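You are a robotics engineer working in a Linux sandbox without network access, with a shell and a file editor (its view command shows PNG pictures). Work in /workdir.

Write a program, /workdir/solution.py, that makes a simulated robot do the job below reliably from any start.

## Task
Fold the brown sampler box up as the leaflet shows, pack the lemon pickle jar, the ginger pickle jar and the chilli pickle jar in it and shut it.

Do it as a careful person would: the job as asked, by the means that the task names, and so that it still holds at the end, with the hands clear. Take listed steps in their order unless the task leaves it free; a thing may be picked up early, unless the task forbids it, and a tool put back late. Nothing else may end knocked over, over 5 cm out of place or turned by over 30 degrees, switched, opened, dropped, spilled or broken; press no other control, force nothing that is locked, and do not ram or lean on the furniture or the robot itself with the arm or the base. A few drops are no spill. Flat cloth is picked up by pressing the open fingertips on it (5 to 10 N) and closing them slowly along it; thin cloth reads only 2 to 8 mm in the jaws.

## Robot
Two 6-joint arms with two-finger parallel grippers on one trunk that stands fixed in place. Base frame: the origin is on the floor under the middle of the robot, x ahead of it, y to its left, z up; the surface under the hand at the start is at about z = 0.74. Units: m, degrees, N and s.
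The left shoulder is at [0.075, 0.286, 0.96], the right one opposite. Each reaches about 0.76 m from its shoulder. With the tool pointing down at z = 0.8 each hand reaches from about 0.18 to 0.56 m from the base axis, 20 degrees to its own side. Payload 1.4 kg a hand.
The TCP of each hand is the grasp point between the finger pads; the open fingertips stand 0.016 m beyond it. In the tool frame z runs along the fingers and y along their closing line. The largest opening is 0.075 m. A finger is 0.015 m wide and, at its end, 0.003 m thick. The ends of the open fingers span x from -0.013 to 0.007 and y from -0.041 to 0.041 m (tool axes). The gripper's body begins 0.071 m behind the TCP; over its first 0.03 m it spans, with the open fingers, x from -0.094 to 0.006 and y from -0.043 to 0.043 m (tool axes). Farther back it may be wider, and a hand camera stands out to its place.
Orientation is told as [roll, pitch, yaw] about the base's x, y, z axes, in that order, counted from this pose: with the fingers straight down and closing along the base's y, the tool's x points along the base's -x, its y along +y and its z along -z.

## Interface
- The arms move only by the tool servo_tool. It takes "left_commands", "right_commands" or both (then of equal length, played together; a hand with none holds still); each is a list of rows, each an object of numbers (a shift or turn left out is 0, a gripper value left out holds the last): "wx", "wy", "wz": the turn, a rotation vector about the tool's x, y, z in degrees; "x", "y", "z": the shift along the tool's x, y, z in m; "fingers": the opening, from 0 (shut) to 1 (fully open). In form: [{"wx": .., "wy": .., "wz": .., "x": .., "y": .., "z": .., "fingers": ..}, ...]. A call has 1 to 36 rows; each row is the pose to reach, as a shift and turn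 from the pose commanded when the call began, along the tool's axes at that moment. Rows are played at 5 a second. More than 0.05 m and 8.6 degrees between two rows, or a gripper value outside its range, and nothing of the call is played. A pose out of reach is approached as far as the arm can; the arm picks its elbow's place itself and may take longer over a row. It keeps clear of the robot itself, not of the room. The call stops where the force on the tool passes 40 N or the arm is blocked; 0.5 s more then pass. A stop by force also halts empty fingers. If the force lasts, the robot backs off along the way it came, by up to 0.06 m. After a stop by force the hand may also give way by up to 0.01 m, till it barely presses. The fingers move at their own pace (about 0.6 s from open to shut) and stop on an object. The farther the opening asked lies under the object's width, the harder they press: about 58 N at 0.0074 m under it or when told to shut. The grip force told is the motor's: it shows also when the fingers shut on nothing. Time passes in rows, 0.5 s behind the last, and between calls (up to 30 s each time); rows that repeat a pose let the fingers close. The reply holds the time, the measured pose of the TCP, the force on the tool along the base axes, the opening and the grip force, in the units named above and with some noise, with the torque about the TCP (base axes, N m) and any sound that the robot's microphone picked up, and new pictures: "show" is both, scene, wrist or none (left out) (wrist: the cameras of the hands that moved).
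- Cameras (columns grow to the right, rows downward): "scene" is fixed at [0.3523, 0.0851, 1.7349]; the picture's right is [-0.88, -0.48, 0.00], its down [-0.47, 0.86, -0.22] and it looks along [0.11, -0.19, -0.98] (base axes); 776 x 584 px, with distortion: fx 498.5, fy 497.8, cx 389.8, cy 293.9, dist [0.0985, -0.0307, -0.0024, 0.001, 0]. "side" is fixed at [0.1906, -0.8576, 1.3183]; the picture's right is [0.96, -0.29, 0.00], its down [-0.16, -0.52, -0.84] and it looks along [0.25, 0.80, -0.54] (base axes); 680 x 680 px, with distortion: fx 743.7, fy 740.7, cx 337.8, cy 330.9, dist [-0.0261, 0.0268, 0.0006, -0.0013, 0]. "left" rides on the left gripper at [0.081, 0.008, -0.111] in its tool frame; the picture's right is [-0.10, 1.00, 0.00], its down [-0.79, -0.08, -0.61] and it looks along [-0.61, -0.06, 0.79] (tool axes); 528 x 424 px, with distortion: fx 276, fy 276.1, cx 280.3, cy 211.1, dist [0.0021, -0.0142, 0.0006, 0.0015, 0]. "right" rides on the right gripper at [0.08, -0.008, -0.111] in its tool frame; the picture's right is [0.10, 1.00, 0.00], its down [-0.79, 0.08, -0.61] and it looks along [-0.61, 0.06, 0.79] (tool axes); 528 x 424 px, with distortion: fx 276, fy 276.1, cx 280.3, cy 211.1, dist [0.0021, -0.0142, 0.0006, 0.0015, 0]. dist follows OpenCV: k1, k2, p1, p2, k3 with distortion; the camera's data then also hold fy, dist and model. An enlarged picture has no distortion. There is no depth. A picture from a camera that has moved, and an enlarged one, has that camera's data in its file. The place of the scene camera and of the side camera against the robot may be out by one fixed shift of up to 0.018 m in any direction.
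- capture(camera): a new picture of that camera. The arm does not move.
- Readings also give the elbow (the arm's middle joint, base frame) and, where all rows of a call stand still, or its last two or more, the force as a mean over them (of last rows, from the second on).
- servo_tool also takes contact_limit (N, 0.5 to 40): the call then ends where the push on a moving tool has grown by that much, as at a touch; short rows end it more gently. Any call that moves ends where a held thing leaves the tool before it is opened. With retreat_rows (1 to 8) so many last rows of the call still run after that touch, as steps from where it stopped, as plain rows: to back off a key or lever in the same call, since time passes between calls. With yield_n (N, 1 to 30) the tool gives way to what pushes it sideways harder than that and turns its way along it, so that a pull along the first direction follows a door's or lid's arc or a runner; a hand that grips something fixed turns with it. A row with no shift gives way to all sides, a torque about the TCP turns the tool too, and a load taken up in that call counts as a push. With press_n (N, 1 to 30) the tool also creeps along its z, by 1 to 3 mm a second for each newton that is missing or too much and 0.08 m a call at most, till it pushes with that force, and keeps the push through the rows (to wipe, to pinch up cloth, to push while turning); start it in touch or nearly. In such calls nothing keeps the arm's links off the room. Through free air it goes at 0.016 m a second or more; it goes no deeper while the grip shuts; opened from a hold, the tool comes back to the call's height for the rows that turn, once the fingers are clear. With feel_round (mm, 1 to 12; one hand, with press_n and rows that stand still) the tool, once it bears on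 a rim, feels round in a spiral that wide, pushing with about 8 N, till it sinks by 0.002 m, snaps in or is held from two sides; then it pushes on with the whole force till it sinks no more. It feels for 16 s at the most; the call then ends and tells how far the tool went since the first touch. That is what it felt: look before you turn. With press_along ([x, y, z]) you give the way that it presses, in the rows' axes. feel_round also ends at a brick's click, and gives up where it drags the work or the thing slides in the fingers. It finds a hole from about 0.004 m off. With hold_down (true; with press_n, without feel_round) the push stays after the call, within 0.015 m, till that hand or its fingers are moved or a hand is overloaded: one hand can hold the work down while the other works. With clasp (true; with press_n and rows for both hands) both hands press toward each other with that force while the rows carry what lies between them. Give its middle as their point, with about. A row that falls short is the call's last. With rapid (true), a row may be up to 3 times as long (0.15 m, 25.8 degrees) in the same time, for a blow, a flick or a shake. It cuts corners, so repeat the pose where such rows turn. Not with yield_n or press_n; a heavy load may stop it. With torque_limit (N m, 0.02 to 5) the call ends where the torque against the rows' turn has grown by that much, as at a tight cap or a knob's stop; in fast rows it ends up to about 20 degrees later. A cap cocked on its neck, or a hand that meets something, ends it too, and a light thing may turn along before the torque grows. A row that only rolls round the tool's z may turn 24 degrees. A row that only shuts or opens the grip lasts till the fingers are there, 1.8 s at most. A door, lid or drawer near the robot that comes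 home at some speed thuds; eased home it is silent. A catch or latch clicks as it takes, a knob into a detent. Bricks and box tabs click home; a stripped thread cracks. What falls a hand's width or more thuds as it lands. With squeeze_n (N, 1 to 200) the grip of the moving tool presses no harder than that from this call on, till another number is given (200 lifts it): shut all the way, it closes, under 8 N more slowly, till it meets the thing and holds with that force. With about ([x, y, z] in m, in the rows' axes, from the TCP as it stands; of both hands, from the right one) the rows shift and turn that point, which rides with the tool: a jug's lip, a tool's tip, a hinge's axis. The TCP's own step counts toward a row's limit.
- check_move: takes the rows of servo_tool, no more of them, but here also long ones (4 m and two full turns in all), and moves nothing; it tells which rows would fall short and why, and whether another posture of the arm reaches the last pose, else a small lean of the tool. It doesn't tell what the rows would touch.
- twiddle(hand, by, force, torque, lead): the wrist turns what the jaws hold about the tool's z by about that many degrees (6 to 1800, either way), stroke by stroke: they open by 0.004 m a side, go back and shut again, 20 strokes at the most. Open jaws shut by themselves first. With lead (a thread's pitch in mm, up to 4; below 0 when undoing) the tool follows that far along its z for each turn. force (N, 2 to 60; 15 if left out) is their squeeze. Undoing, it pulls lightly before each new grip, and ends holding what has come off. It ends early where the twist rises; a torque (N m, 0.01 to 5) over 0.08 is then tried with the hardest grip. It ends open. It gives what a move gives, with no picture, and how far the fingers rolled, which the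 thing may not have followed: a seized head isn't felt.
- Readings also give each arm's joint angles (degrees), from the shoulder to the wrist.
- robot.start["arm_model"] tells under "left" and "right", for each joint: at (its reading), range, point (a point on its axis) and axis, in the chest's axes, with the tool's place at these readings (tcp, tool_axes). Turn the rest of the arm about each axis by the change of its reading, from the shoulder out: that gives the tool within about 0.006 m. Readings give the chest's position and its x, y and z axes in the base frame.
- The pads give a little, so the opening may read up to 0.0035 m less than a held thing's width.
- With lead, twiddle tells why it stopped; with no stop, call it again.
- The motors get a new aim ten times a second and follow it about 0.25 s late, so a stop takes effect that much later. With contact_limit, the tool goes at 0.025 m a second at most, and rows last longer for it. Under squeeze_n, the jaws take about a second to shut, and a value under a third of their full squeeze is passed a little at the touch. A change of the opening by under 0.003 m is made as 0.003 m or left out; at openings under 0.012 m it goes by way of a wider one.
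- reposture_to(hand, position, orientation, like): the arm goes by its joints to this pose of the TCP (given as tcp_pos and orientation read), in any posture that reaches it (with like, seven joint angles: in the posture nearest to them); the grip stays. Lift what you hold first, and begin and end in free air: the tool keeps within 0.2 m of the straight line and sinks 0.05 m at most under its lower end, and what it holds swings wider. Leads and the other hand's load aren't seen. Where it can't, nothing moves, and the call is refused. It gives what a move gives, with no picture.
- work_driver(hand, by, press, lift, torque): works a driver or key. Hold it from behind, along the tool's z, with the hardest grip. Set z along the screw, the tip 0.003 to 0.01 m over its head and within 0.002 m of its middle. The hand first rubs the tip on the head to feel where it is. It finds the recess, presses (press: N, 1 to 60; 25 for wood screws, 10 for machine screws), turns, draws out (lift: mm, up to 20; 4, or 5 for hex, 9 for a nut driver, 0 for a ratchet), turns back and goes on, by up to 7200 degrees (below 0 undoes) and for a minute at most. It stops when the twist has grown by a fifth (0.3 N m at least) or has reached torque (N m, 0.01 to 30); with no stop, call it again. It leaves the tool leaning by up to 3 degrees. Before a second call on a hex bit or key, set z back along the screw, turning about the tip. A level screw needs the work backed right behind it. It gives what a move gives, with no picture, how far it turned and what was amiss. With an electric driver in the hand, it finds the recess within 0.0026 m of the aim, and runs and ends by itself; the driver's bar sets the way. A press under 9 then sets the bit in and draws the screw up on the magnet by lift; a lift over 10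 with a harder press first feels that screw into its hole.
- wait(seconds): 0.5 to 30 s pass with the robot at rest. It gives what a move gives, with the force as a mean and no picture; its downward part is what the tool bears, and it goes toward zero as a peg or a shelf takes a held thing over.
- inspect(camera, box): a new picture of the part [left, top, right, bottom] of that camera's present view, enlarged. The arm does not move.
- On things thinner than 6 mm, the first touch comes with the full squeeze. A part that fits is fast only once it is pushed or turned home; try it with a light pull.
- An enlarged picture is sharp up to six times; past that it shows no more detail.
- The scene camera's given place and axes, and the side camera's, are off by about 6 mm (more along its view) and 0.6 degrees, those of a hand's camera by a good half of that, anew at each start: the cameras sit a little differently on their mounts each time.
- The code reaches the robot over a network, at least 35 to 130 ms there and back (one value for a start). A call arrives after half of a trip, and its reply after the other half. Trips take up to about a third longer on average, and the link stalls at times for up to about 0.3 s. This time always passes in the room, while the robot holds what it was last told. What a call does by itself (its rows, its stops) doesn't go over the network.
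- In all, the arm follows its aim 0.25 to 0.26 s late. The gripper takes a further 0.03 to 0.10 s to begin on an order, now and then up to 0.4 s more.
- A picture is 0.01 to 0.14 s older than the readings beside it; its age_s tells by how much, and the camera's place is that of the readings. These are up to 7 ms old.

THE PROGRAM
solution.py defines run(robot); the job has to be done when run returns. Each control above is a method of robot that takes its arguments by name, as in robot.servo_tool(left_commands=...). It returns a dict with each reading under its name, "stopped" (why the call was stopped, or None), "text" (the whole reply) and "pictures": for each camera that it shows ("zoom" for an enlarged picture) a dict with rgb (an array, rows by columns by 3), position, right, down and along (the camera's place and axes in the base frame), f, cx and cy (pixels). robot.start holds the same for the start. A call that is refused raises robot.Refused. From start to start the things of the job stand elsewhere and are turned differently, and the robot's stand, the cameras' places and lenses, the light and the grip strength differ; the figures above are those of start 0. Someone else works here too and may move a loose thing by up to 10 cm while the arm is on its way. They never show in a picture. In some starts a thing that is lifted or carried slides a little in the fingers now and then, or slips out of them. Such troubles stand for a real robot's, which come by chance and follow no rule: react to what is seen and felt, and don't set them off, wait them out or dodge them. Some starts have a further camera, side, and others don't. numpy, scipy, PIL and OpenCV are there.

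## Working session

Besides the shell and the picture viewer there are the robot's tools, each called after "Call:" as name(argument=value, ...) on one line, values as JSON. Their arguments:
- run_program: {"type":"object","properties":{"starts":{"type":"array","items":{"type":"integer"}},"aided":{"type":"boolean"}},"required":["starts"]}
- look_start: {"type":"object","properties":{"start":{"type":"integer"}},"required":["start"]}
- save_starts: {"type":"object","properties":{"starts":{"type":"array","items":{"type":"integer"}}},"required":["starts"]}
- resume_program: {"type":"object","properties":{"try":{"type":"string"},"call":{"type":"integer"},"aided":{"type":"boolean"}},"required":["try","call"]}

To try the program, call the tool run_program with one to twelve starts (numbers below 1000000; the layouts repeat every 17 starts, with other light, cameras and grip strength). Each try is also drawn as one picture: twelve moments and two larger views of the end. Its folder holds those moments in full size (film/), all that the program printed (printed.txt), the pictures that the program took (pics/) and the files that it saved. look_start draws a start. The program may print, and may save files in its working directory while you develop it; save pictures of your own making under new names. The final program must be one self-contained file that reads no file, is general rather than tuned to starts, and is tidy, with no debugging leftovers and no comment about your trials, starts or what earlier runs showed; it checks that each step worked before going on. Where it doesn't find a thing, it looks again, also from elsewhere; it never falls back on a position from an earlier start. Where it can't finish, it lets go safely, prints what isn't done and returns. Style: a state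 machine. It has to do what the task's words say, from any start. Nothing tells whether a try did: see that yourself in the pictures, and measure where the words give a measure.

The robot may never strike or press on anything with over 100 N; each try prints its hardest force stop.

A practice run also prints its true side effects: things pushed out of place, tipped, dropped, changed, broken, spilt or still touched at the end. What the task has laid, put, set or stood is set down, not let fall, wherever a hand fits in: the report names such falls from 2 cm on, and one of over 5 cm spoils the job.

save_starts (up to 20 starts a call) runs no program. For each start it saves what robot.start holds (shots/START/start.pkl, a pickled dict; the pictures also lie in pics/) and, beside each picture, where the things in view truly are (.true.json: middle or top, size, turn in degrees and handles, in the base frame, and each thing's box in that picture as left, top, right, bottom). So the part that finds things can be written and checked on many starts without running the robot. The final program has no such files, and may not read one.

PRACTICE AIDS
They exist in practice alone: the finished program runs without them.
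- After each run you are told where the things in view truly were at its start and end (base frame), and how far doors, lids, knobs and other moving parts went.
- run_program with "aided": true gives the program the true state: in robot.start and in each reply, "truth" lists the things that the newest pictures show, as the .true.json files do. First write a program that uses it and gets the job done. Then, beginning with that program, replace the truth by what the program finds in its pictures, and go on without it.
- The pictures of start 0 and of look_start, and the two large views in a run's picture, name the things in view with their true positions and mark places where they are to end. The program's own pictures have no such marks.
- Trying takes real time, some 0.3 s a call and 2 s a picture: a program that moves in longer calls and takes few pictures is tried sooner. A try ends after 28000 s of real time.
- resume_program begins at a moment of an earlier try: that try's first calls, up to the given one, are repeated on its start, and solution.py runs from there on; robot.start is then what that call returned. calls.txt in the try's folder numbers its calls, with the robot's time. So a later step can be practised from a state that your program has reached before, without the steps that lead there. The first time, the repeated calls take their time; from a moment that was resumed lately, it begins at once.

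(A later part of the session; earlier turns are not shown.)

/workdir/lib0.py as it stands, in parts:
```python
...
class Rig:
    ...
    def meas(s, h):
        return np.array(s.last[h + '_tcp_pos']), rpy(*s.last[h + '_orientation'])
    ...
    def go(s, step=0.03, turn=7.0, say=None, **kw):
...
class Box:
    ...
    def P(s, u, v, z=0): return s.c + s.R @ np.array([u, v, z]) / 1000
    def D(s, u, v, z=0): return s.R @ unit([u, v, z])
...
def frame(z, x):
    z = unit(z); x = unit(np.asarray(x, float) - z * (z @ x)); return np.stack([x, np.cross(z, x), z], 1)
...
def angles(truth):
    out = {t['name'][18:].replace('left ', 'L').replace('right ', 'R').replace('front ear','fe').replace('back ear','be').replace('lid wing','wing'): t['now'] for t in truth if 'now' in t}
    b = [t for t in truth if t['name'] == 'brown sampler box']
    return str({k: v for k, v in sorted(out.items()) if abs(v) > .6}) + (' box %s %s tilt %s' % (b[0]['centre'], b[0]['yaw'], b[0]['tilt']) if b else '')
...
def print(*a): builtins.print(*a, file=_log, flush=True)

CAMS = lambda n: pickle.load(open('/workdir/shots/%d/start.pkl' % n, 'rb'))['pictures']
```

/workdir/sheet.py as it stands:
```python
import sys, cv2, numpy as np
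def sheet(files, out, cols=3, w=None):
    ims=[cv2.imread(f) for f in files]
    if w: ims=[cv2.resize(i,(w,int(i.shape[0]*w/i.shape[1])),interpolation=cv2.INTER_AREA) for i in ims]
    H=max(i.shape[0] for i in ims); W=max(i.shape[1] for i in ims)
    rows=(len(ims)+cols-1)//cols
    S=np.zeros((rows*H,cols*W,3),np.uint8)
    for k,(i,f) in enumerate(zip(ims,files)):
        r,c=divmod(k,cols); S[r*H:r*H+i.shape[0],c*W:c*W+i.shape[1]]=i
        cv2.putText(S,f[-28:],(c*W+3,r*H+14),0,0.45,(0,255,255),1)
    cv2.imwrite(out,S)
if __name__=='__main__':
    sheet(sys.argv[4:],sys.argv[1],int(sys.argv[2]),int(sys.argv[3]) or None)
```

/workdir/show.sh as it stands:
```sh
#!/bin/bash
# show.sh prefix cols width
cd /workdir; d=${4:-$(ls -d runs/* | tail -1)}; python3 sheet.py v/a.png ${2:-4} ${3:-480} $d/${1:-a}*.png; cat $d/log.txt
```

View /workdir/start0/pics/000_scene.png

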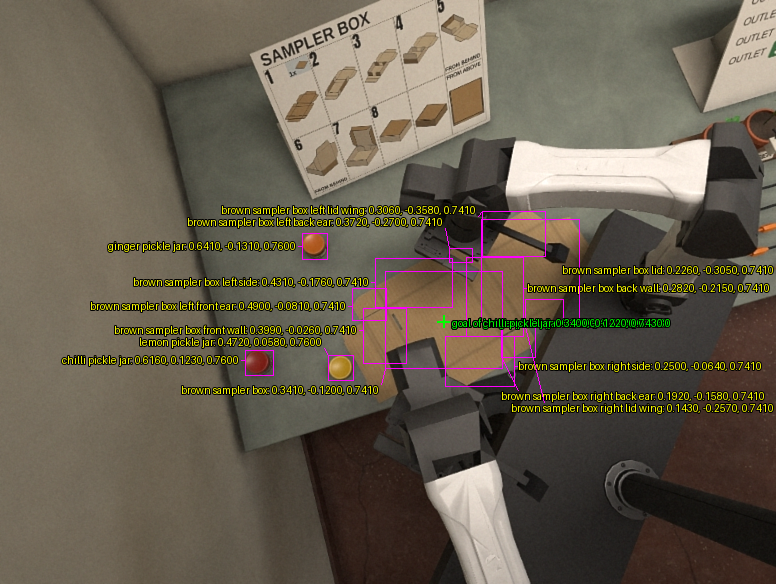

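View /workdir/start0/pics/000_side.png

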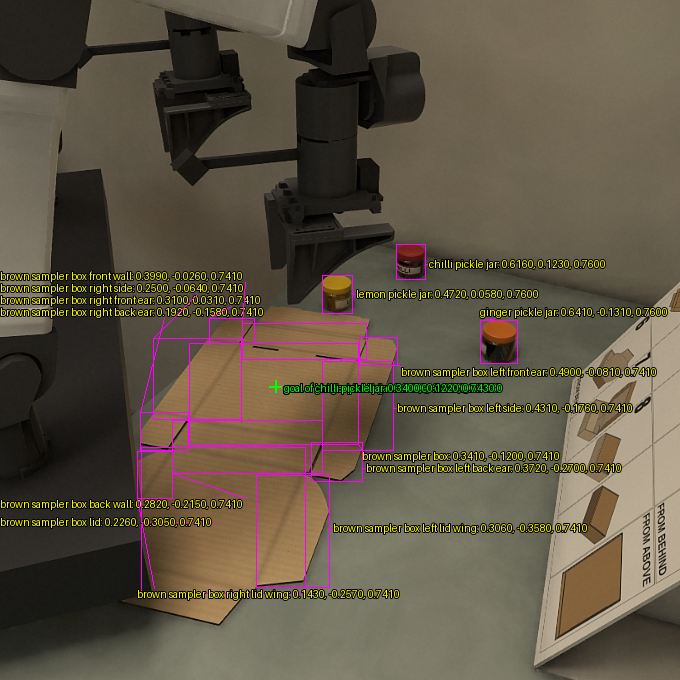

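```bash
cd /workdir && ./show.sh a 5 380
```

```text
under    t20 l tip[ 49.2 108.2  18.3] err[ -0.8  19.1 -11.1] rot4.7 F[ 1.  5. -3.]
  >> 0 up {'Rside': 59.4} box [0.413, 0.045, 0.741] 139.0 tilt 0
push     t21 l tip[48.7 99.9 25.2] err[ -1.2  20.7 -12.1] rot5.1 F[ 2.  2. -6.]
  >> 1 pushed {'Rside': 71.2} box [0.413, 0.045, 0.741] 139.0 tilt 0
push     t23 l tip[48.5 90.8 30.8] err[ -1.4  24.4 -13.4] rot6.1 F[ 1.  7. -2.]
  >> 2 pushed {'Rside': 85.6} box [0.413, 0.045, 0.741] 139.0 tilt 0
free     t24 l tip[ 50.1 115.   22.3] err[ 0.1  4.7 -2.5] rot1.3 F[-0. -2. -2.]
  >> 3 free {'Rside': 54.5} box [0.413, 0.045, 0.741] 139.0 tilt 0
push     t27 l tip[51.  54.4 47.7] err[ 0.9  4.2 -0.2] rot0.9 F[0. 2. 1.]
  >> 4 pushed {'Rside': 52.1} box [0.413, 0.045, 0.741] 139.0 tilt 0
free     t29 l tip[ 49.  109.8  26. ] err[-1.  -0.2  1. ] rot0.1 F[ 0. -2. -1.]
  >> 5 free {'Rside': 50.0} box [0.413, 0.045, 0.741] 139.0 tilt 0
push     t32 l tip[49.9 34.6 50.2] err[-0.  -0.3  2.2] rot0.5 F[-1.  2.  1.]
  >> 6 pushed {'Rside': 50.0} box [0.413, 0.045, 0.741] 139.0 tilt 0
free     t34 l tip[ 49.9 110.3  24.9] err[-0.1  0.3 -0.1] rot0.1 F[ 0. -2. -2.]
  >> 7 free {'Rside': 49.3} box [0.413, 0.045, 0.741] 139.0 tilt 0
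push     t38 l tip[49.3 19.5 46.4] err[-0.6 -0.4  1.4] rot0.4 F[1. 2. 2.]
  >> 8 pushed {'Rside': 49.3} box [0.413, 0.045, 0.741] 139.0 tilt 0
free     t40 l tip[ 50.1 110.5  25.2] err[0.1 0.5 0.2] rot0.1 F[-0. -3. -5.]
  >> 9 free {'Rside': 48.7} box [0.413, 0.045, 0.741] 139.0 tilt 0
  >> 10 wait {'Rside': 48.7} box [0.413, 0.045, 0.741] 139.0 tilt 0
```

View /workdir/v/a.png

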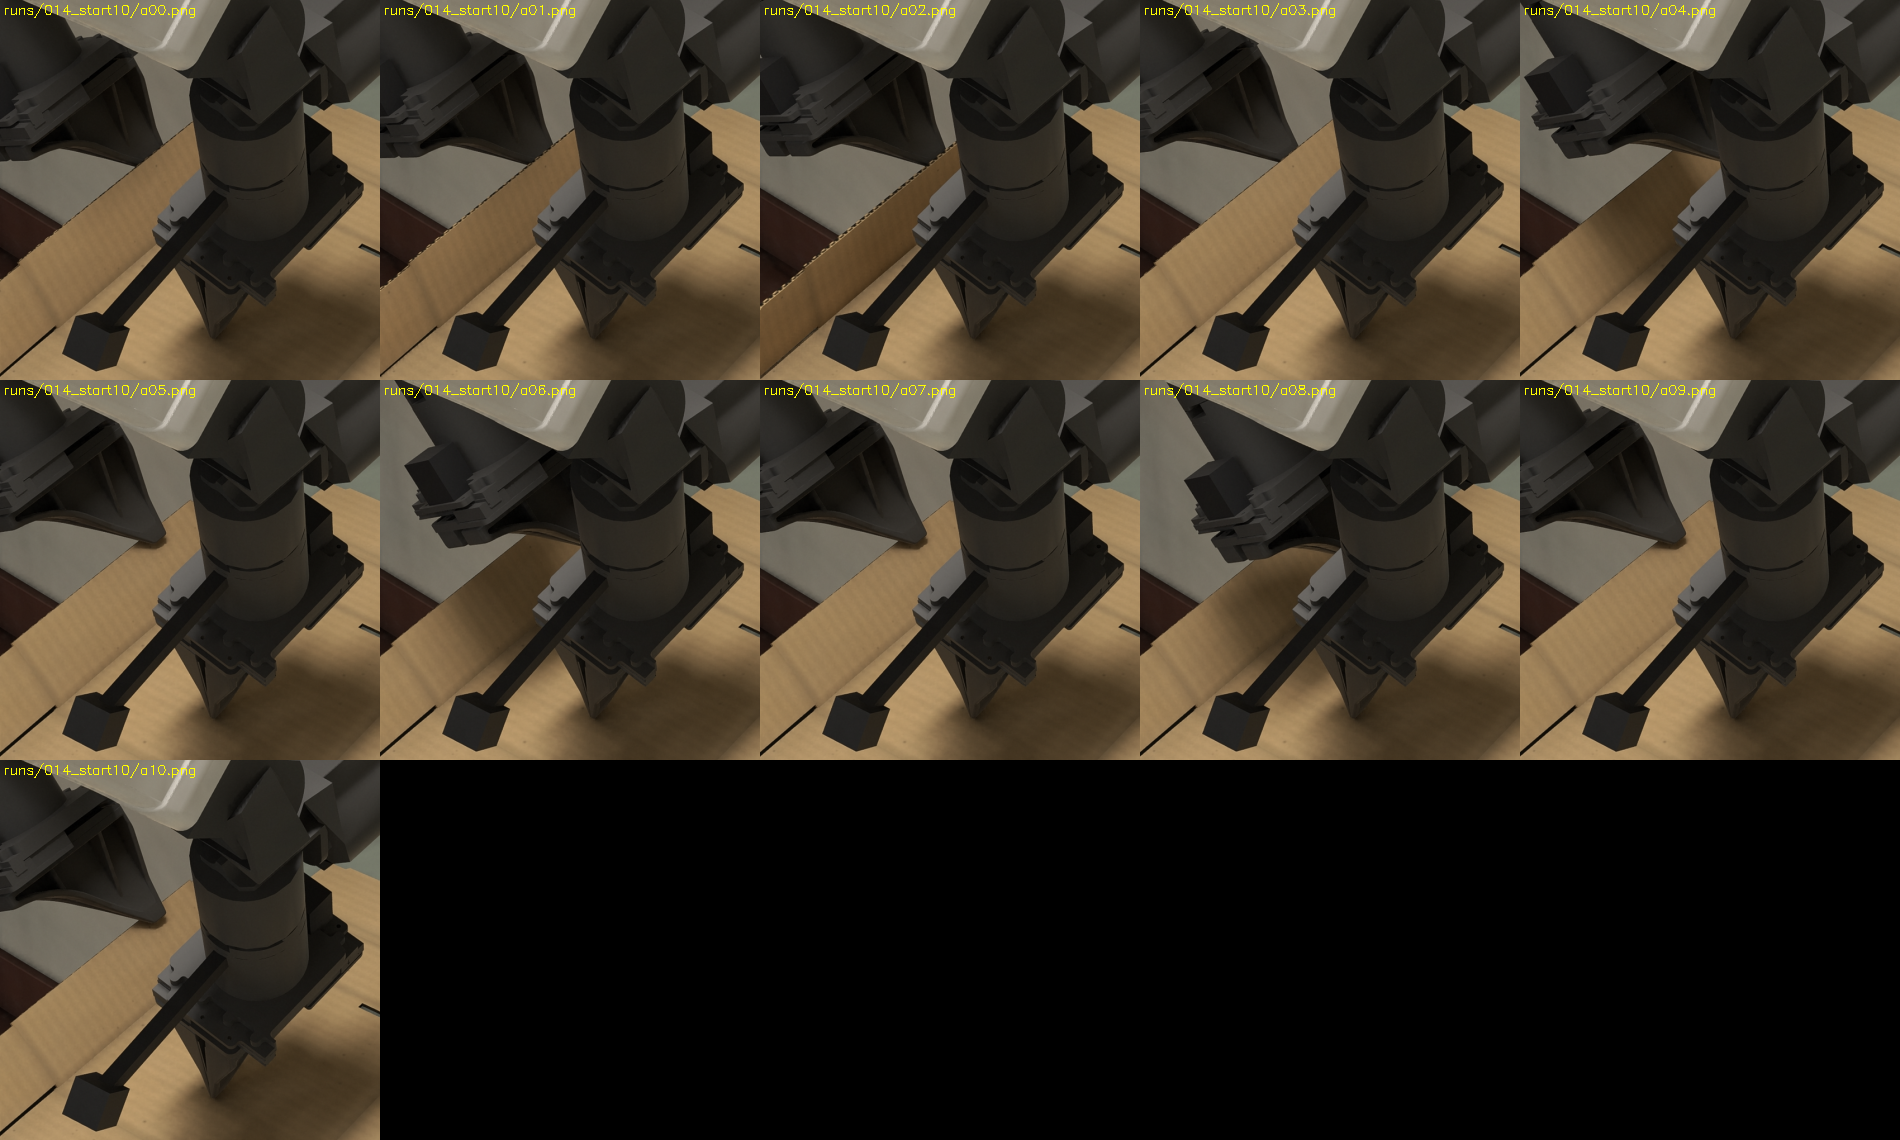

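```bash
cd /workdir
cat > e4.py <<'E'
def run(robot):
    g=Rig(robot); g.cams=CAMS(0); B=g.B=Box(robot.capture(camera='scene')['truth'])
    k=[0]
    def look(name,box=(170,120,390,296)):
        out=robot.inspect(camera='right',box=list(box)); cv2.imwrite('a%02d.png'%k[0],out['pictures']['zoom']['rgb'][:,:,::-1])
        l=g.last; p,R=g.meas('right'); z=B.R.T@R[:,2]
        print('  >>',k[0],name,angles(out['truth']),'w',l['right_width'],'grip',l['right_grip_force'],'T',np.round(B.R.T@np.array(l['right_torque']),2),'lean %.1f'%np.degrees(np.arctan2(z[1],-z[2]))); k[0]+=1
    s=-1
    def pose(vin,zin,lam,w,u=0,wc=None):
        R=frame(B.D(0,-s*math.sin(math.radians(lam)),-math.cos(math.radians(lam))),B.D(-1,0,0))
        out=R[:,1]*np.sign(R[:,1]@B.D(0,s,0))
        return (B.P(u,s*vin,zin)+out*w/2000-R[:,2]*.016,R,(w if wc is None else wc)/75)
    g.go(left=[(np.array([.25,.25,1.0]),None)],right=[pose(63,40,7,75),pose(63,14,7,75)],say='over')
    g.go(right=[pose(63,8,7,75),pose(63,8,7,75)],say='down'); look('down')
    g.go(right=[pose(60,8,7,75),pose(57,8,7,75),pose(54,8,7,75)],say='in'); look('in')
    g.go(right=[pose(54,3,5,75),pose(54,-2,3,75)],say='press'); look('press')
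    g.go(right=[pose(54,-6,1,72)],say='press'); look('press')
    g.go(right=[pose(55,-8,-2,69)],say='press'); look('press')
    g.go(right=[pose(56,-8,-6,69,wc=66)],say='lift'); look('lift')
    g.go(right=[pose(57,-8,-12,66,wc=63)],say='lift'); look('lift')
    g.go(right=[pose(58,-8,-18,64,wc=60)],say='lift'); look('lift')
    g.go(right=[pose(59,-8,-24,61,wc=57)],say='lift'); look('lift')
    g.go(right=[pose(60,-8,-30,57,wc=53)],say='lift'); look('lift')
E
cat lib0.py e4.py > solution.py
```

```text
(no output)
```

Call:
run_program(starts=[0], aided=true)

```text
start 0: the program ran to its end; ended at 15 s after 22 calls; force stops 0; side effects: sampler is still touched; picture: runs/015_start0/film.png
truly, at the start (base frame, m): brown sampler box middle [0.341, -0.12, 0.741], turned 148.0 degrees; lemon pickle jar middle [0.472, 0.058, 0.76], turned 74.0 degrees; brown sampler box inside top [0.34, -0.122, 0.743], turned 148.0 degrees; ginger pickle jar middle [0.641, -0.131, 0.76], turned -167.0 degrees; chilli pickle jar middle [0.616, 0.123, 0.76], turned -70.0 degrees; brown sampler box back wall middle [0.282, -0.215, 0.741], turned to -0.0 degrees (shut 90.0, open 0.0); brown sampler box left back ear middle [0.372, -0.27, 0.741], turned to 0.0 degrees (shut 90.0, open 0.0); brown sampler box left side middle [0.431, -0.176, 0.741], turned to 0.0 degrees (shut 90.0, open 0.0); brown sampler box lid middle [0.226, -0.305, 0.741], turned to 0.0 degrees (shut 90.0, open 0.0); brown sampler box right back ear middle [0.192, -0.158, 0.741], turned to 0.0 degrees (shut 90.0, open 0.0); brown sampler box left lid wing middle [0.306, -0.358, 0.741], turned to 0.0 degrees (shut 90.0, open 0.0); brown sampler box right front ear middle [0.31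, 0.031, 0.741], turned to -0.0 degrees (shut 90.0, open 0.0); brown sampler box right side middle [0.25, -0.064, 0.741], turned to 0.0 degrees (shut 90.0, open 0.0); brown sampler box front wall middle [0.399, -0.026, 0.741], turned to -0.0 degrees (shut 90.0, open 0.0); brown sampler box left front ear middle [0.49, -0.081, 0.741], turned to -0.0 degrees (shut 90.0, open 0.0); brown sampler box right lid wing middle [0.143, -0.257, 0.741], turned to 0.0 degrees (shut 90.0, open 0.0)
truly, at the end (base frame, m): brown sampler box middle [0.343, -0.121, 0.741], turned 148.0 degrees; lemon pickle jar middle [0.472, 0.058, 0.76], turned 74.0 degrees; brown sampler box inside top [0.342, -0.123, 0.743], turned 148.0 degrees; ginger pickle jar middle [0.641, -0.131, 0.76], turned -167.0 degrees; chilli pickle jar middle [0.616, 0.123, 0.76], turned -70.0 degrees; brown sampler box left side middle [0.433, -0.178, 0.742], turned to 0.1 degrees (shut 90.0, open 0.0); brown sampler box left back ear middle [0.374, -0.271, 0.742], turned to 0.1 degrees (shut 90.0, open 0.0); brown sampler box left front ear middle [0.492, -0.082, 0.742], turned to 0.0 degrees (shut 90.0, open 0.0); brown sampler box back wall middle [0.283, -0.216, 0.741], turned to 0.1 degrees (shut 90.0, open 0.0); brown sampler box front wall middle [0.402, -0.027, 0.742], turned to 0.0 degrees (shut 90.0, open 0.0); brown sampler box wall top middle [0.417, -0.003, 0.742], turned to -0.0 degrees (shut 90.0, open 0.0); brown sampler box inner wall middle [0.431, 0.02, 0.742], turned to -0.0 degrees (shut 90.0, open 0.0); brown sampler box right side middle [0.253, -0.065, 0.742], turned to 0.0 degrees (shut 90.0, open 0.0); brown sampler box right back ear middle [0.194, -0.159, 0.742], turned to 0.0 degrees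 (shut 90.0, open 0.0); brown sampler box right front ear middle [0.313, 0.03, 0.742], turned to -0.0 degrees (shut 90.0, open 0.0); brown sampler box left lid wing middle [0.307, -0.359, 0.741], turned to 0.0 degrees (shut 90.0, open 0.0)
truly, parts that move: brown sampler box back wall turns from 90 (shut) to 0 (open) degrees: -0 at the start, -0 to 0.1 on the way, 0.1 at the end; brown sampler box left back ear turns from 90 (shut) to 0 (open) degrees: 0 at the start, 0 to 0.1 on the way, 0.1 at the end; brown sampler box left side turns from 90 (shut) to 0 (open) degrees: 0 at the start, 0 to 0.1 on the way, 0.1 at the end; brown sampler box lid turns from 90 (shut) to 0 (open) degrees: 0 at the start, 0 to 0 on the way, 0 at the end; brown sampler box right back ear turns from 90 (shut) to 0 (open) degrees: 0 at the start, 0 to 0 on the way, 0 at the end; brown sampler box left lid wing turns from 90 (shut) to 0 (open) degrees: 0 at the start, 0 to 0 on the way, 0 at the end; brown sampler box right front ear turns from 90 (shut) to 0 (open) degrees: -0 at the start, -0 to -0 on the way, -0 at the end; brown sampler box right side turns from 90 (shut) to 0 (open) degrees: 0 at the start, 0 to 0 on the way, 0 at the end
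```

```bash
cd /workdir && ./show.sh a 4 400
```

```text
over     t3 l tip[267.7 272.9 244.3] err[ 2.  -0.3  0.3] rot0.4 F[ 1. -1.  0.]
over     t3 r tip[   0.5 -101.1   10.3] err[ 0.5 -0.8  0.9] rot0.4 F[-0.  0.  2.]
down     t4 r tip[   0.1 -101.6    4.6] err[ 0.1 -1.3  1.2] rot0.3 F[-0.  1.  4.]
  >> 0 down {} box [0.341, -0.12, 0.741] 148.0 tilt 0 w 0.0749 grip 0.0 T [-0.12 -0.04  0.  ] lean 6.7
in       t5 r tip[  0.6 -99.1   3.9] err[ 0.6 -7.4  0.5] rot1.8 F[-0. -3.  3.]
  >> 1 in {} box [0.341, -0.12, 0.741] 148.0 tilt 0 w 0.0749 grip 0.1 T [-0.08 -0.04  0.01] lean 5.2
press    t7 r tip[  1.3 -98.1   0.5] err[ 1.3 -6.3  4.5] rot1.4 F[ 5. -3.  9.]
  >> 2 press {} box [0.341, -0.12, 0.741] 148.0 tilt 0 w 0.0749 grip 0.0 T [ 0.12 -0.06 -0.03] lean 1.7
press    t8 r tip[  1.5 -96.5   1.1] err[ 1.5 -6.2  7.7] rot1.2 F[ 4. -5. 15.]
  >> 3 press {} box [0.341, -0.12, 0.741] 148.0 tilt 0 w 0.0716 grip 0.1 T [ 0.56  0.03 -0.03] lean -0.1
press    t9 r tip[  1.2 -95.3   2.9] err[ 1.2 -5.5  9.7] rot1.3 F[ 4. -3. 17.]
  >> 4 press {} box [0.341, -0.121, 0.741] 148.0 tilt 0 w 0.0683 grip 0.1 T [ 0.65 -0.02 -0.11] lean -3.3
lift     t10 r tip[  1.4 -93.9   5. ] err[ 1.4 -3.4  9.4] rot0.8 F[ 3. -2. 19.]
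  >> 5 lift {} box [0.341, -0.121, 0.741] 148.0 tilt 0 w 0.065 grip 0.0 T [ 0.7  -0.05 -0.06] lean -6.8
lift     t11 r tip[  0.2 -93.1   8.6] err[ 0.2 -3.5  9.7] rot1.2 F[ 1.  2. 19.]
  >> 6 lift {} box [0.341, -0.121, 0.741] 148.0 tilt 0 w 0.0617 grip 0.0 T [ 0.57 -0.06 -0.07] lean -13.1
lift     t12 r tip[  0.3 -92.2  12.5] err[ 0.4 -3.3 10.5] rot1.7 F[ 3.  2. 21.]
  >> 7 lift {} box [0.341, -0.121, 0.741] 148.0 tilt 0 w 0.0614 grip 0.0 T [ 0.76 -0.06  0.02] lean -19.6
lift     t14 r tip[  0.3 -89.1  14.8] err[ 0.5 -1.9 10.3] rot1.7 F[ 1.  5. 21.]
  >> 8 lift {} box [0.342, -0.121, 0.741] 148.0 tilt 0 w 0.0561 grip 0.0 T [ 0.62 -0.05 -0.02] lean -25.4
lift     t15 r tip[  0.1 -87.2  17.4] err[ 0.3 -2.1 10.9] rot2.0 F[ 3.  7. 21.]
  >> 9 lift {} box [0.343, -0.121, 0.741] 148.0 tilt 0 w 0.0528 grip 0.1 T [ 0.64 -0.07  0.  ] lean -31.6
```

View /workdir/v/a.png

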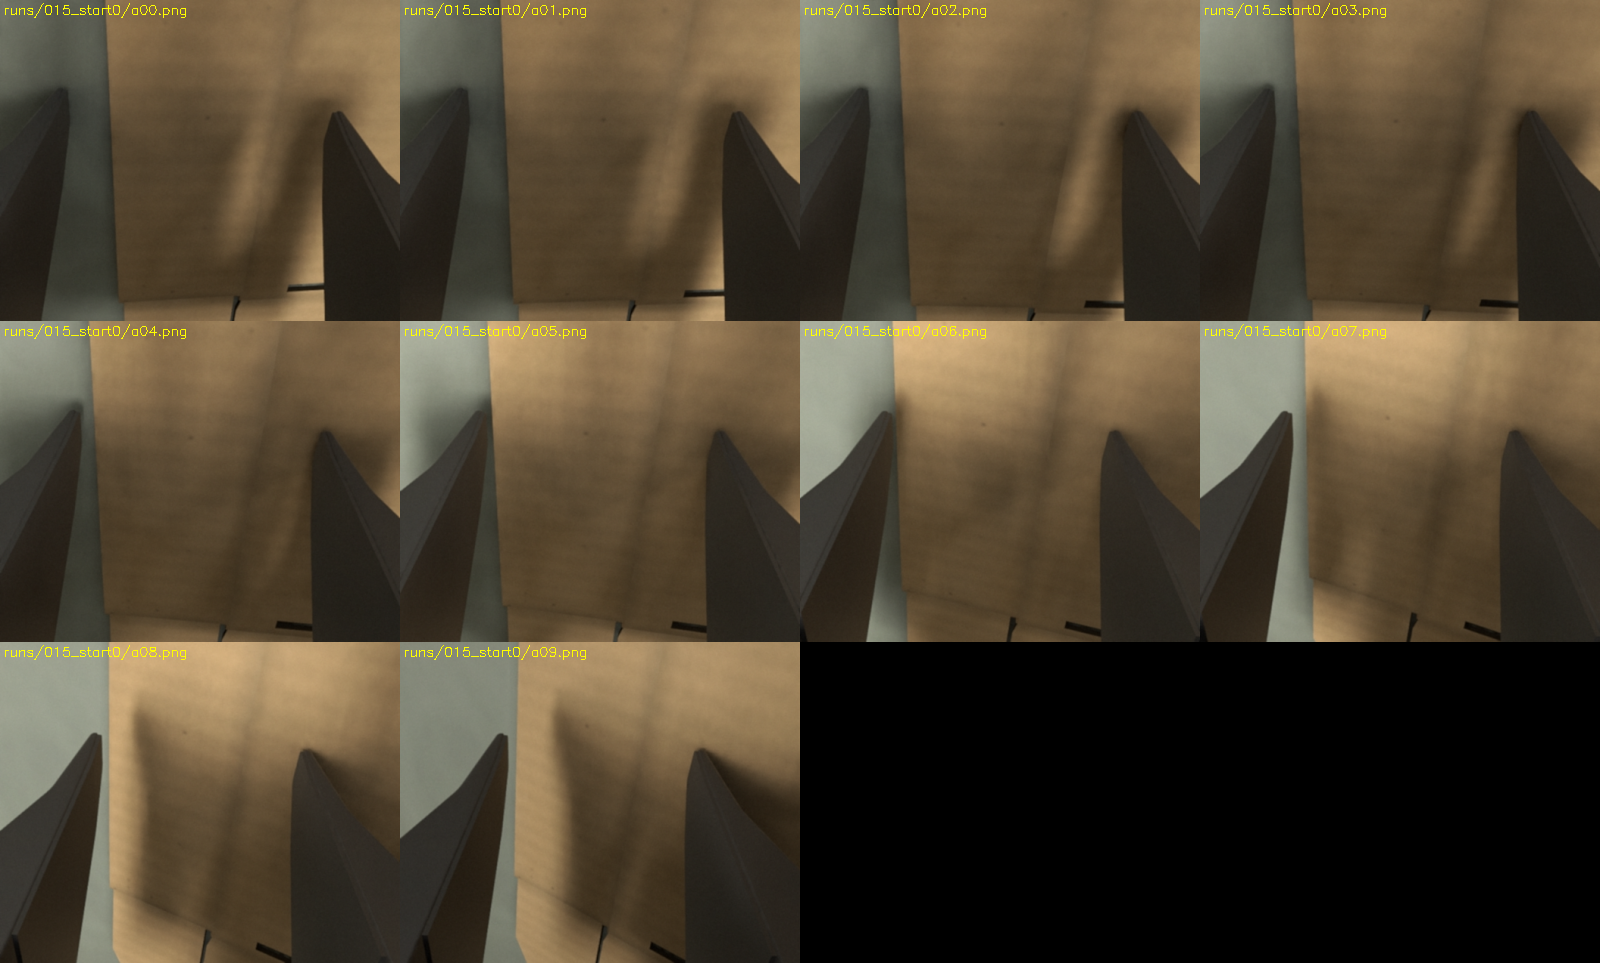

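```bash
cd /workdir && python3 - <<'E'
s=open('e4.py').read()
a=s.index("    g.go(left=[(np")
s=s[:a]+'''    g.go(right=[pose(58,12,3,75),pose(58,6,3,75)],say='down')
    g.go(right=[pose(58,0,3,75),pose(58,-8,2.5,75),pose(58,-8,2.5,75)],say='press'); look('press')
    g.go(right=[pose(58,-8,2.5,75,wc=0)]*3,squeeze_n=12,say='squeeze'); look('squeeze')
    w=g.last['right_width']*1000
    vin=58+(75-w)/2
    for lam in (0,-4,-9,-15,-22,-30):
        g.go(right=[pose(vin,-9,lam,w,wc=0)],say='lift'); look('lift'); w=g.last['right_width']*1000
'''
open('e4.py','w').write(s)
E
cat lib0.py e4.py > solution.py
```

```text
(no output)
```

Call:
resume_program(try="015_start0", call=2, aided=true)

```text
start 0: the program ran to its end; ended at 19 s after 18 calls; force stops 0; side effects: sampler is still touched; picture: runs/016_start0/film.png
truly, at the start (base frame, m): brown sampler box middle [0.341, -0.12, 0.741], turned 148.0 degrees; lemon pickle jar middle [0.472, 0.058, 0.76], turned 74.0 degrees; brown sampler box inside top [0.34, -0.122, 0.743], turned 148.0 degrees; ginger pickle jar middle [0.641, -0.131, 0.76], turned -167.0 degrees; chilli pickle jar middle [0.616, 0.123, 0.76], turned -70.0 degrees; brown sampler box back wall middle [0.282, -0.215, 0.741], turned to -0.0 degrees (shut 90.0, open 0.0); brown sampler box left back ear middle [0.372, -0.27, 0.741], turned to 0.0 degrees (shut 90.0, open 0.0); brown sampler box left side middle [0.431, -0.176, 0.741], turned to 0.0 degrees (shut 90.0, open 0.0); brown sampler box lid middle [0.226, -0.305, 0.741], turned to 0.0 degrees (shut 90.0, open 0.0); brown sampler box right back ear middle [0.192, -0.158, 0.741], turned to 0.0 degrees (shut 90.0, open 0.0); brown sampler box left lid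 wing middle [0.306, -0.358, 0.741], turned to 0.0 degrees (shut 90.0, open 0.0); brown sampler box right front ear middle [0.31, 0.031, 0.741], turned to -0.0 degrees (shut 90.0, open 0.0); brown sampler box right side middle [0.25, -0.064, 0.741], turned to 0.0 degrees (shut 90.0, open 0.0); brown sampler box front wall middle [0.399, -0.026, 0.741], turned to -0.0 degrees (shut 90.0, open 0.0); brown sampler box left front ear middle [0.49, -0.081, 0.741], turned to -0.0 degrees (shut 90.0, open 0.0); brown sampler box right lid wing middle [0.143, -0.257, 0.741], turned to 0.0 degrees (shut 90.0, open 0.0)
truly, at the end (base frame, m): brown sampler box middle [0.35, -0.125, 0.741], turned 147.0 degrees; lemon pickle jar middle [0.472, 0.058, 0.76], turned 74.0 degrees; brown sampler box inside top [0.349, -0.127, 0.743], turned 147.0 degrees; ginger pickle jar middle [0.641, -0.131, 0.76], turned -167.0 degrees; chilli pickle jar middle [0.616, 0.123, 0.76], turned -70.0 degrees; brown sampler box left side middle [0.439, -0.183, 0.742], turned to 0.2 degrees (shut 90.0, open 0.0); brown sampler box left back ear middle [0.379, -0.276, 0.742], turned to 0.2 degrees (shut 90.0, open 0.0); brown sampler box left front ear middle [0.5, -0.088, 0.742], turned to 0.0 degrees (shut 90.0, open 0.0); brown sampler box back wall middle [0.29, -0.219, 0.741], turned to 0.0 degrees (shut 90.0, open 0.0); brown sampler box front wall middle [0.41, -0.032, 0.742], turned to 0.0 degrees (shut 90.0, open 0.0); brown sampler box wall top middle [0.425, -0.008, 0.742], turned to -0.0 degrees (shut 90.0, open 0.0); brown sampler box right side middle [0.26, -0.068, 0.742], turned to 0.0 degrees (shut 90.0, open 0.0); brown sampler box inner wall middle [0.44, 0.015, 0.742], turned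 to -0.0 degrees (shut 90.0, open 0.0); brown sampler box right back ear middle [0.201, -0.161, 0.742], turned to 0.0 degrees (shut 90.0, open 0.0); brown sampler box right front ear middle [0.321, 0.027, 0.742], turned to 0.0 degrees (shut 90.0, open 0.0); brown sampler box left lid wing middle [0.311, -0.363, 0.742], turned to 0.1 degrees (shut 90.0, open 0.0)
truly, parts that move: brown sampler box back wall turns from 90 (shut) to 0 (open) degrees: -0 at the start, -0 to 0.1 on the way, 0 at the end; brown sampler box left back ear turns from 90 (shut) to 0 (open) degrees: 0 at the start, 0 to 0.2 on the way, 0.2 at the end; brown sampler box left side turns from 90 (shut) to 0 (open) degrees: 0 at the start, 0 to 8.2 on the way, 0.2 at the end; brown sampler box lid turns from 90 (shut) to 0 (open) degrees: 0 at the start, 0 to 0 on the way, 0 at the end; brown sampler box right back ear turns from 90 (shut) to 0 (open) degrees: 0 at the start, 0 to 0 on the way, 0 at the end; brown sampler box left lid wing turns from 90 (shut) to 0 (open) degrees: 0 at the start, 0 to 0.1 on the way, 0.1 at the end; brown sampler box right front ear turns from 90 (shut) to 0 (open) degrees: -0 at the start, -0 to -0 on the way, 0 at the end; brown sampler box right side turns from 90 (shut) to 0 (open) degrees: 0 at the start, 0 to 0 on the way, 0 at the end
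```

```bash
cd /workdir && ./show.sh a 4 400
```

```text
down     t4 r tip[ -0.  -94.    3.3] err[ 0.1  1.3 -0.7] rot0.6 F[ 1. -0.  0.]
press    t5 r tip[ -1.1 -95.3  -0.9] err[-0.9  0.3  8.8] rot0.7 F[ 4.  2. 19.]
  >> 0 press {} box [0.341, -0.12, 0.741] 148.0 tilt 0 w 0.0746 grip 0.0 T [-0.67 -0.09  0.13] lean 2.2
squeeze  t12 r tip[ -0.4 -97.2  -0.9] err[-0.2 -1.6  8.8] rot0.9 F[ 2. -2. 19.]
  >> 1 squeeze {} box [0.343, -0.121, 0.741] 148.0 tilt 0 w 0.0634 grip 8.1 T [ 0.33 -0.1   0.  ] lean 2.0
lift     t13 r tip[  0.2 -96.5   0.5] err[ 0.2 -1.1  9.5] rot0.6 F[ 3. -3. 20.]
  >> 2 lift {'Lside': 2.5} box [0.343, -0.121, 0.741] 148.0 tilt 0 w 0.0634 grip 7.6 T [ 0.8  -0.03 -0.05] lean 0.1
lift     t14 r tip[ -0.3 -97.3   3.1] err[-0.2 -1.8  9.9] rot0.7 F[ 4. -3. 20.]
  >> 3 lift {'Lside': 8.2} box [0.343, -0.121, 0.741] 148.0 tilt 0 w 0.0611 grip 9.5 T [ 0.78 -0.04 -0.06] lean -4.3
lift     t15 r tip[ -0.6 -96.7   5.7] err[-0.4 -2.6  9.9] rot1.0 F[ 3. -1. 23.]
  >> 4 lift {} box [0.343, -0.121, 0.741] 148.0 tilt 0 w 0.0587 grip 0.1 T [ 0.76 -0.06 -0.11] lean -9.5
lift     t16 r tip[ -1.2 -88.8   6.6] err[-1.   3.2  8. ] rot1.2 F[ 1.  4. 20.]
  >> 5 lift {} box [0.344, -0.122, 0.741] 148.0 tilt 0 w 0.037 grip 0.1 T [ 0.45 -0.05 -0.04] lean -14.4
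lift     t18 r tip[ -1.  -82.6   7.1] err[-0.8 -1.3  9. ] rot1.4 F[ 2.  4. 20.]
  >> 6 lift {} box [0.347, -0.124, 0.741] 148.0 tilt 0 w 0.0215 grip 0.0 T [ 0.31 -0.03 -0.01] lean -23.0
lift     t19 r tip[ -0.7 -76.9   3.9] err[-0.5 -3.4  7.3] rot2.0 F[-3.  4. 11.]
  >> 7 lift {} box [0.35, -0.125, 0.741] 147.0 tilt 0 w 0.0 grip 0.1 T [ 0.   -0.06  0.08] lean -31.7
```

View /workdir/v/a.png

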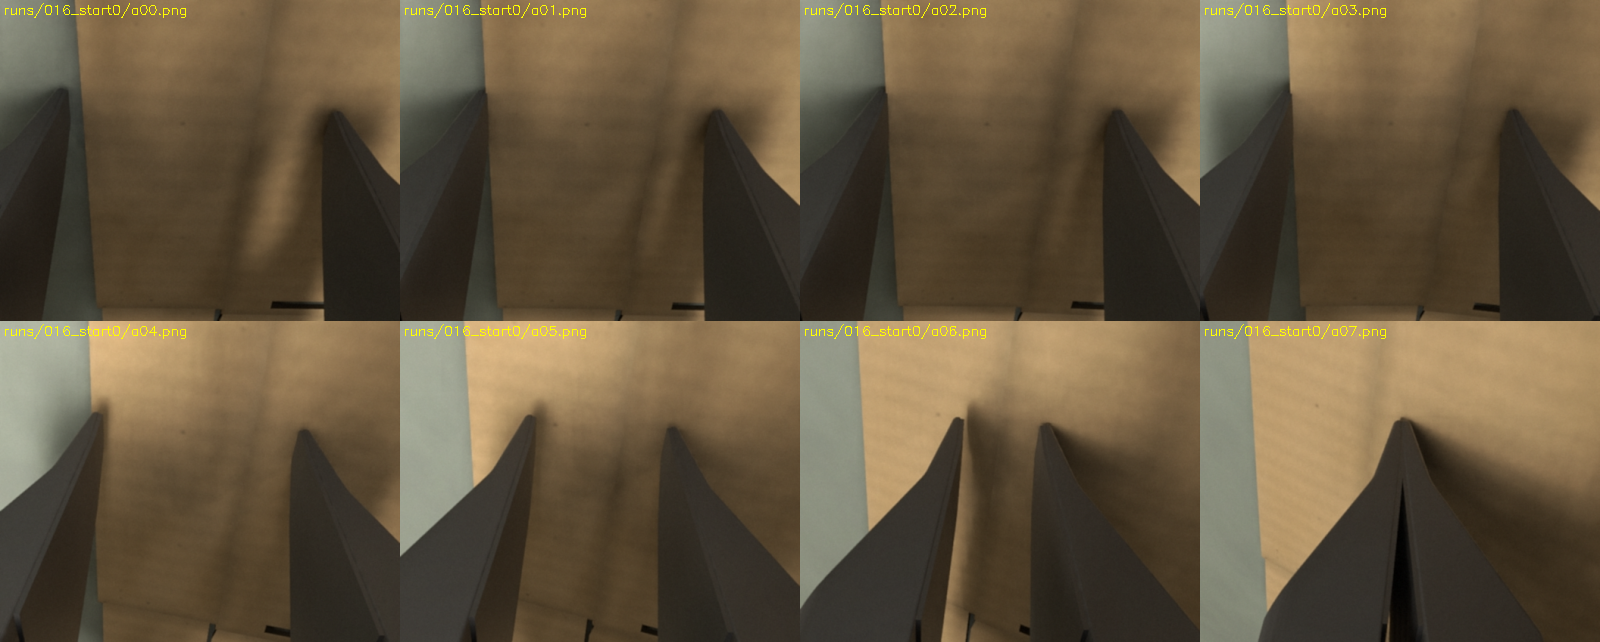

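```bash
cd /workdir && python3 - <<'E'
s=open('e4.py').read()
a=s.index("    g.go(right=[pose(58,12")
s=s[:a]+'''    g.go(right=[pose(58,12,3,75),pose(58,6,3,75)],say='down')
    g.go(right=[pose(58,0,3,75),pose(58,-8,2.5,75),pose(58,-12,2.0,75)],say='press'); look('press')
    g.go(right=[pose(58,-12,2.0,75,wc=0)]*2,squeeze_n=26,say='squeeze'); look('squeeze')
    w=g.last['right_width']*1000
    vin=58+(75-w)/2
    for lam in (-3,-7,-11,-16,-22,-30):
        g.go(right=[pose(vin,-12,lam,w,wc=0)],say='lift'); look('lift'); w=g.last['right_width']*1000
'''
open('e4.py','w').write(s)
E
cat lib0.py e4.py > solution.py
```

```text
(no output)
```

Call:
resume_program(try="015_start0", call=2, aided=true)

```text
start 0: the program ran to its end; ended at 19 s after 18 calls; force stops 0; side effects: sampler is still touched; sampler left side is still touched; picture: runs/017_start0/film.png
truly, at the start (base frame, m): brown sampler box middle [0.341, -0.12, 0.741], turned 148.0 degrees; lemon pickle jar middle [0.472, 0.058, 0.76], turned 74.0 degrees; brown sampler box inside top [0.34, -0.122, 0.743], turned 148.0 degrees; ginger pickle jar middle [0.641, -0.131, 0.76], turned -167.0 degrees; chilli pickle jar middle [0.616, 0.123, 0.76], turned -70.0 degrees; brown sampler box back wall middle [0.282, -0.215, 0.741], turned to -0.0 degrees (shut 90.0, open 0.0); brown sampler box left back ear middle [0.372, -0.27, 0.741], turned to 0.0 degrees (shut 90.0, open 0.0); brown sampler box left side middle [0.431, -0.176, 0.741], turned to 0.0 degrees (shut 90.0, open 0.0); brown sampler box lid middle [0.226, -0.305, 0.741], turned to 0.0 degrees (shut 90.0, open 0.0); brown sampler box right back ear middle [0.192, -0.158, 0.741], turned to 0.0 degrees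 (shut 90.0, open 0.0); brown sampler box left lid wing middle [0.306, -0.358, 0.741], turned to 0.0 degrees (shut 90.0, open 0.0); brown sampler box right front ear middle [0.31, 0.031, 0.741], turned to -0.0 degrees (shut 90.0, open 0.0); brown sampler box right side middle [0.25, -0.064, 0.741], turned to 0.0 degrees (shut 90.0, open 0.0); brown sampler box front wall middle [0.399, -0.026, 0.741], turned to -0.0 degrees (shut 90.0, open 0.0); brown sampler box left front ear middle [0.49, -0.081, 0.741], turned to -0.0 degrees (shut 90.0, open 0.0); brown sampler box right lid wing middle [0.143, -0.257, 0.741], turned to 0.0 degrees (shut 90.0, open 0.0)
truly, at the end (base frame, m): brown sampler box middle [0.343, -0.122, 0.741], turned 148.0 degrees; lemon pickle jar middle [0.472, 0.058, 0.76], turned 74.0 degrees; brown sampler box inside top [0.342, -0.123, 0.743], turned 148.0 degrees; ginger pickle jar middle [0.641, -0.131, 0.76], turned -167.0 degrees; chilli pickle jar middle [0.616, 0.123, 0.76], turned -70.0 degrees; brown sampler box left side middle [0.428, -0.175, 0.756], turned to 36.5 degrees (shut 90.0, open 0.0); brown sampler box left back ear middle [0.37, -0.269, 0.756], turned to 0.1 degrees (shut 90.0, open 0.0); brown sampler box left front ear middle [0.488, -0.08, 0.756], turned to 0.0 degrees (shut 90.0, open 0.0); brown sampler box back wall middle [0.284, -0.216, 0.741], turned to 0.1 degrees (shut 90.0, open 0.0); brown sampler box front wall middle [0.402, -0.027, 0.742], turned to 0.0 degrees (shut 90.0, open 0.0); brown sampler box wall top middle [0.416, -0.004, 0.742], turned to -0.0 degrees (shut 90.0, open 0.0); brown sampler box inner wall middle [0.431, 0.02, 0.742], turned to -0.0 degrees (shut 90.0, open 0.0); brown sampler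 box right side middle [0.253, -0.065, 0.742], turned to 0.0 degrees (shut 90.0, open 0.0); brown sampler box left lid wing middle [0.307, -0.36, 0.742], turned to 0.0 degrees (shut 90.0, open 0.0); brown sampler box right back ear middle [0.194, -0.159, 0.742], turned to 0.1 degrees (shut 90.0, open 0.0); brown sampler box right front ear middle [0.312, 0.03, 0.742], turned to 0.0 degrees (shut 90.0, open 0.0)
truly, parts that move: brown sampler box back wall turns from 90 (shut) to 0 (open) degrees: -0 at the start, -0 to 0.1 on the way, 0.1 at the end; brown sampler box left back ear turns from 90 (shut) to 0 (open) degrees: 0 at the start, 0 to 0.1 on the way, 0.1 at the end; brown sampler box left side turns from 90 (shut) to 0 (open) degrees: 0 at the start, 0 to 36.5 on the way, 36.5 at the end; brown sampler box lid turns from 90 (shut) to 0 (open) degrees: 0 at the start, -0.1 to 0 on the way, -0.1 at the end; brown sampler box right back ear turns from 90 (shut) to 0 (open) degrees: 0 at the start, 0 to 0.1 on the way, 0.1 at the end; brown sampler box left lid wing turns from 90 (shut) to 0 (open) degrees: 0 at the start, 0 to 0 on the way, 0 at the end; brown sampler box right front ear turns from 90 (shut) to 0 (open) degrees: -0 at the start, -0 to -0 on the way, 0 at the end; brown sampler box right side turns from 90 (shut) to 0 (open) degrees: 0 at the start, 0 to 0 on the way, 0 at the end
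```

```bash
cd /workdir && ./show.sh a 4 400
```

```text
down     t4 r tip[ -0.4 -94.7   3.4] err[-0.3  0.6 -0.6] rot0.5 F[-1.  1.  1.]
press    t5 r tip[ -2.5 -95.   -2.1] err[-2.2  0.5 11.2] rot1.1 F[ 2.  0. 24.]
  >> 0 press {} box [0.341, -0.12, 0.741] 148.0 tilt 0 w 0.0746 grip 0.0 T [ 0.01 -0.1   0.  ] lean 1.8
squeeze  t12 r tip[  -2.6 -102.9   -1.5] err[-2.2 -7.  11.8] rot2.5 F[ 1. -5. 24.]
  >> 1 squeeze {'Lside': 2.6} box [0.343, -0.122, 0.741] 148.0 tilt 0 w 0.0455 grip 22.8 T [ 0.68 -0.19 -0.01] lean 0.4
lift     t13 r tip[  -2.6 -102.8    1.2] err[-2.2 -6.9 11.9] rot2.4 F[ 1. -2. 25.]
  >> 2 lift {'Lside': 7.6} box [0.343, -0.122, 0.741] 148.0 tilt 0 w 0.0455 grip 22.8 T [ 0.78 -0.14 -0.05] lean -4.6
lift     t14 r tip[  -2.8 -102.9    3.4] err[-2.5 -7.1 12.5] rot2.3 F[ 3. -3. 23.]
  >> 3 lift {'Lside': 11.7} box [0.342, -0.122, 0.741] 148.0 tilt 0 w 0.0452 grip 21.8 T [ 0.72  0.   -0.08] lean -8.6
lift     t15 r tip[  -2.8 -103.     5.4] err[-2.4 -7.5 13. ] rot2.7 F[ 2. -0. 25.]
  >> 4 lift {'Lside': 16.0} box [0.342, -0.122, 0.741] 148.0 tilt 0 w 0.0452 grip 22.1 T [ 0.82 -0.1  -0.04] lean -13.1
lift     t16 r tip[  -2.4 -103.1    8.4] err[-2.  -7.9 13.9] rot3.4 F[-0.  2. 26.]
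  >> 5 lift {'Lside': 21.8} box [0.342, -0.122, 0.741] 148.0 tilt 0 w 0.0452 grip 23.3 T [ 0.8  -0.27 -0.2 ] lean -18.9
lift     t17 r tip[  -2.3 -102.3   11.6] err[-1.9 -7.8 14.8] rot3.6 F[ 2.  2. 27.]
  >> 6 lift {'Lside': 28.1} box [0.342, -0.122, 0.741] 148.0 tilt 0 w 0.0452 grip 22.4 T [ 0.87 -0.14 -0.14] lean -25.2
lift     t18 r tip[  -2.6 -100.5   15.4] err[-2.1 -7.3 15.5] rot3.9 F[ 2.  8. 25.]
  >> 7 lift {'Lside': 36.5} box [0.343, -0.122, 0.741] 148.0 tilt 0 w 0.0449 grip 21.7 T [ 0.81 -0.13 -0.18] lean -33.6
```

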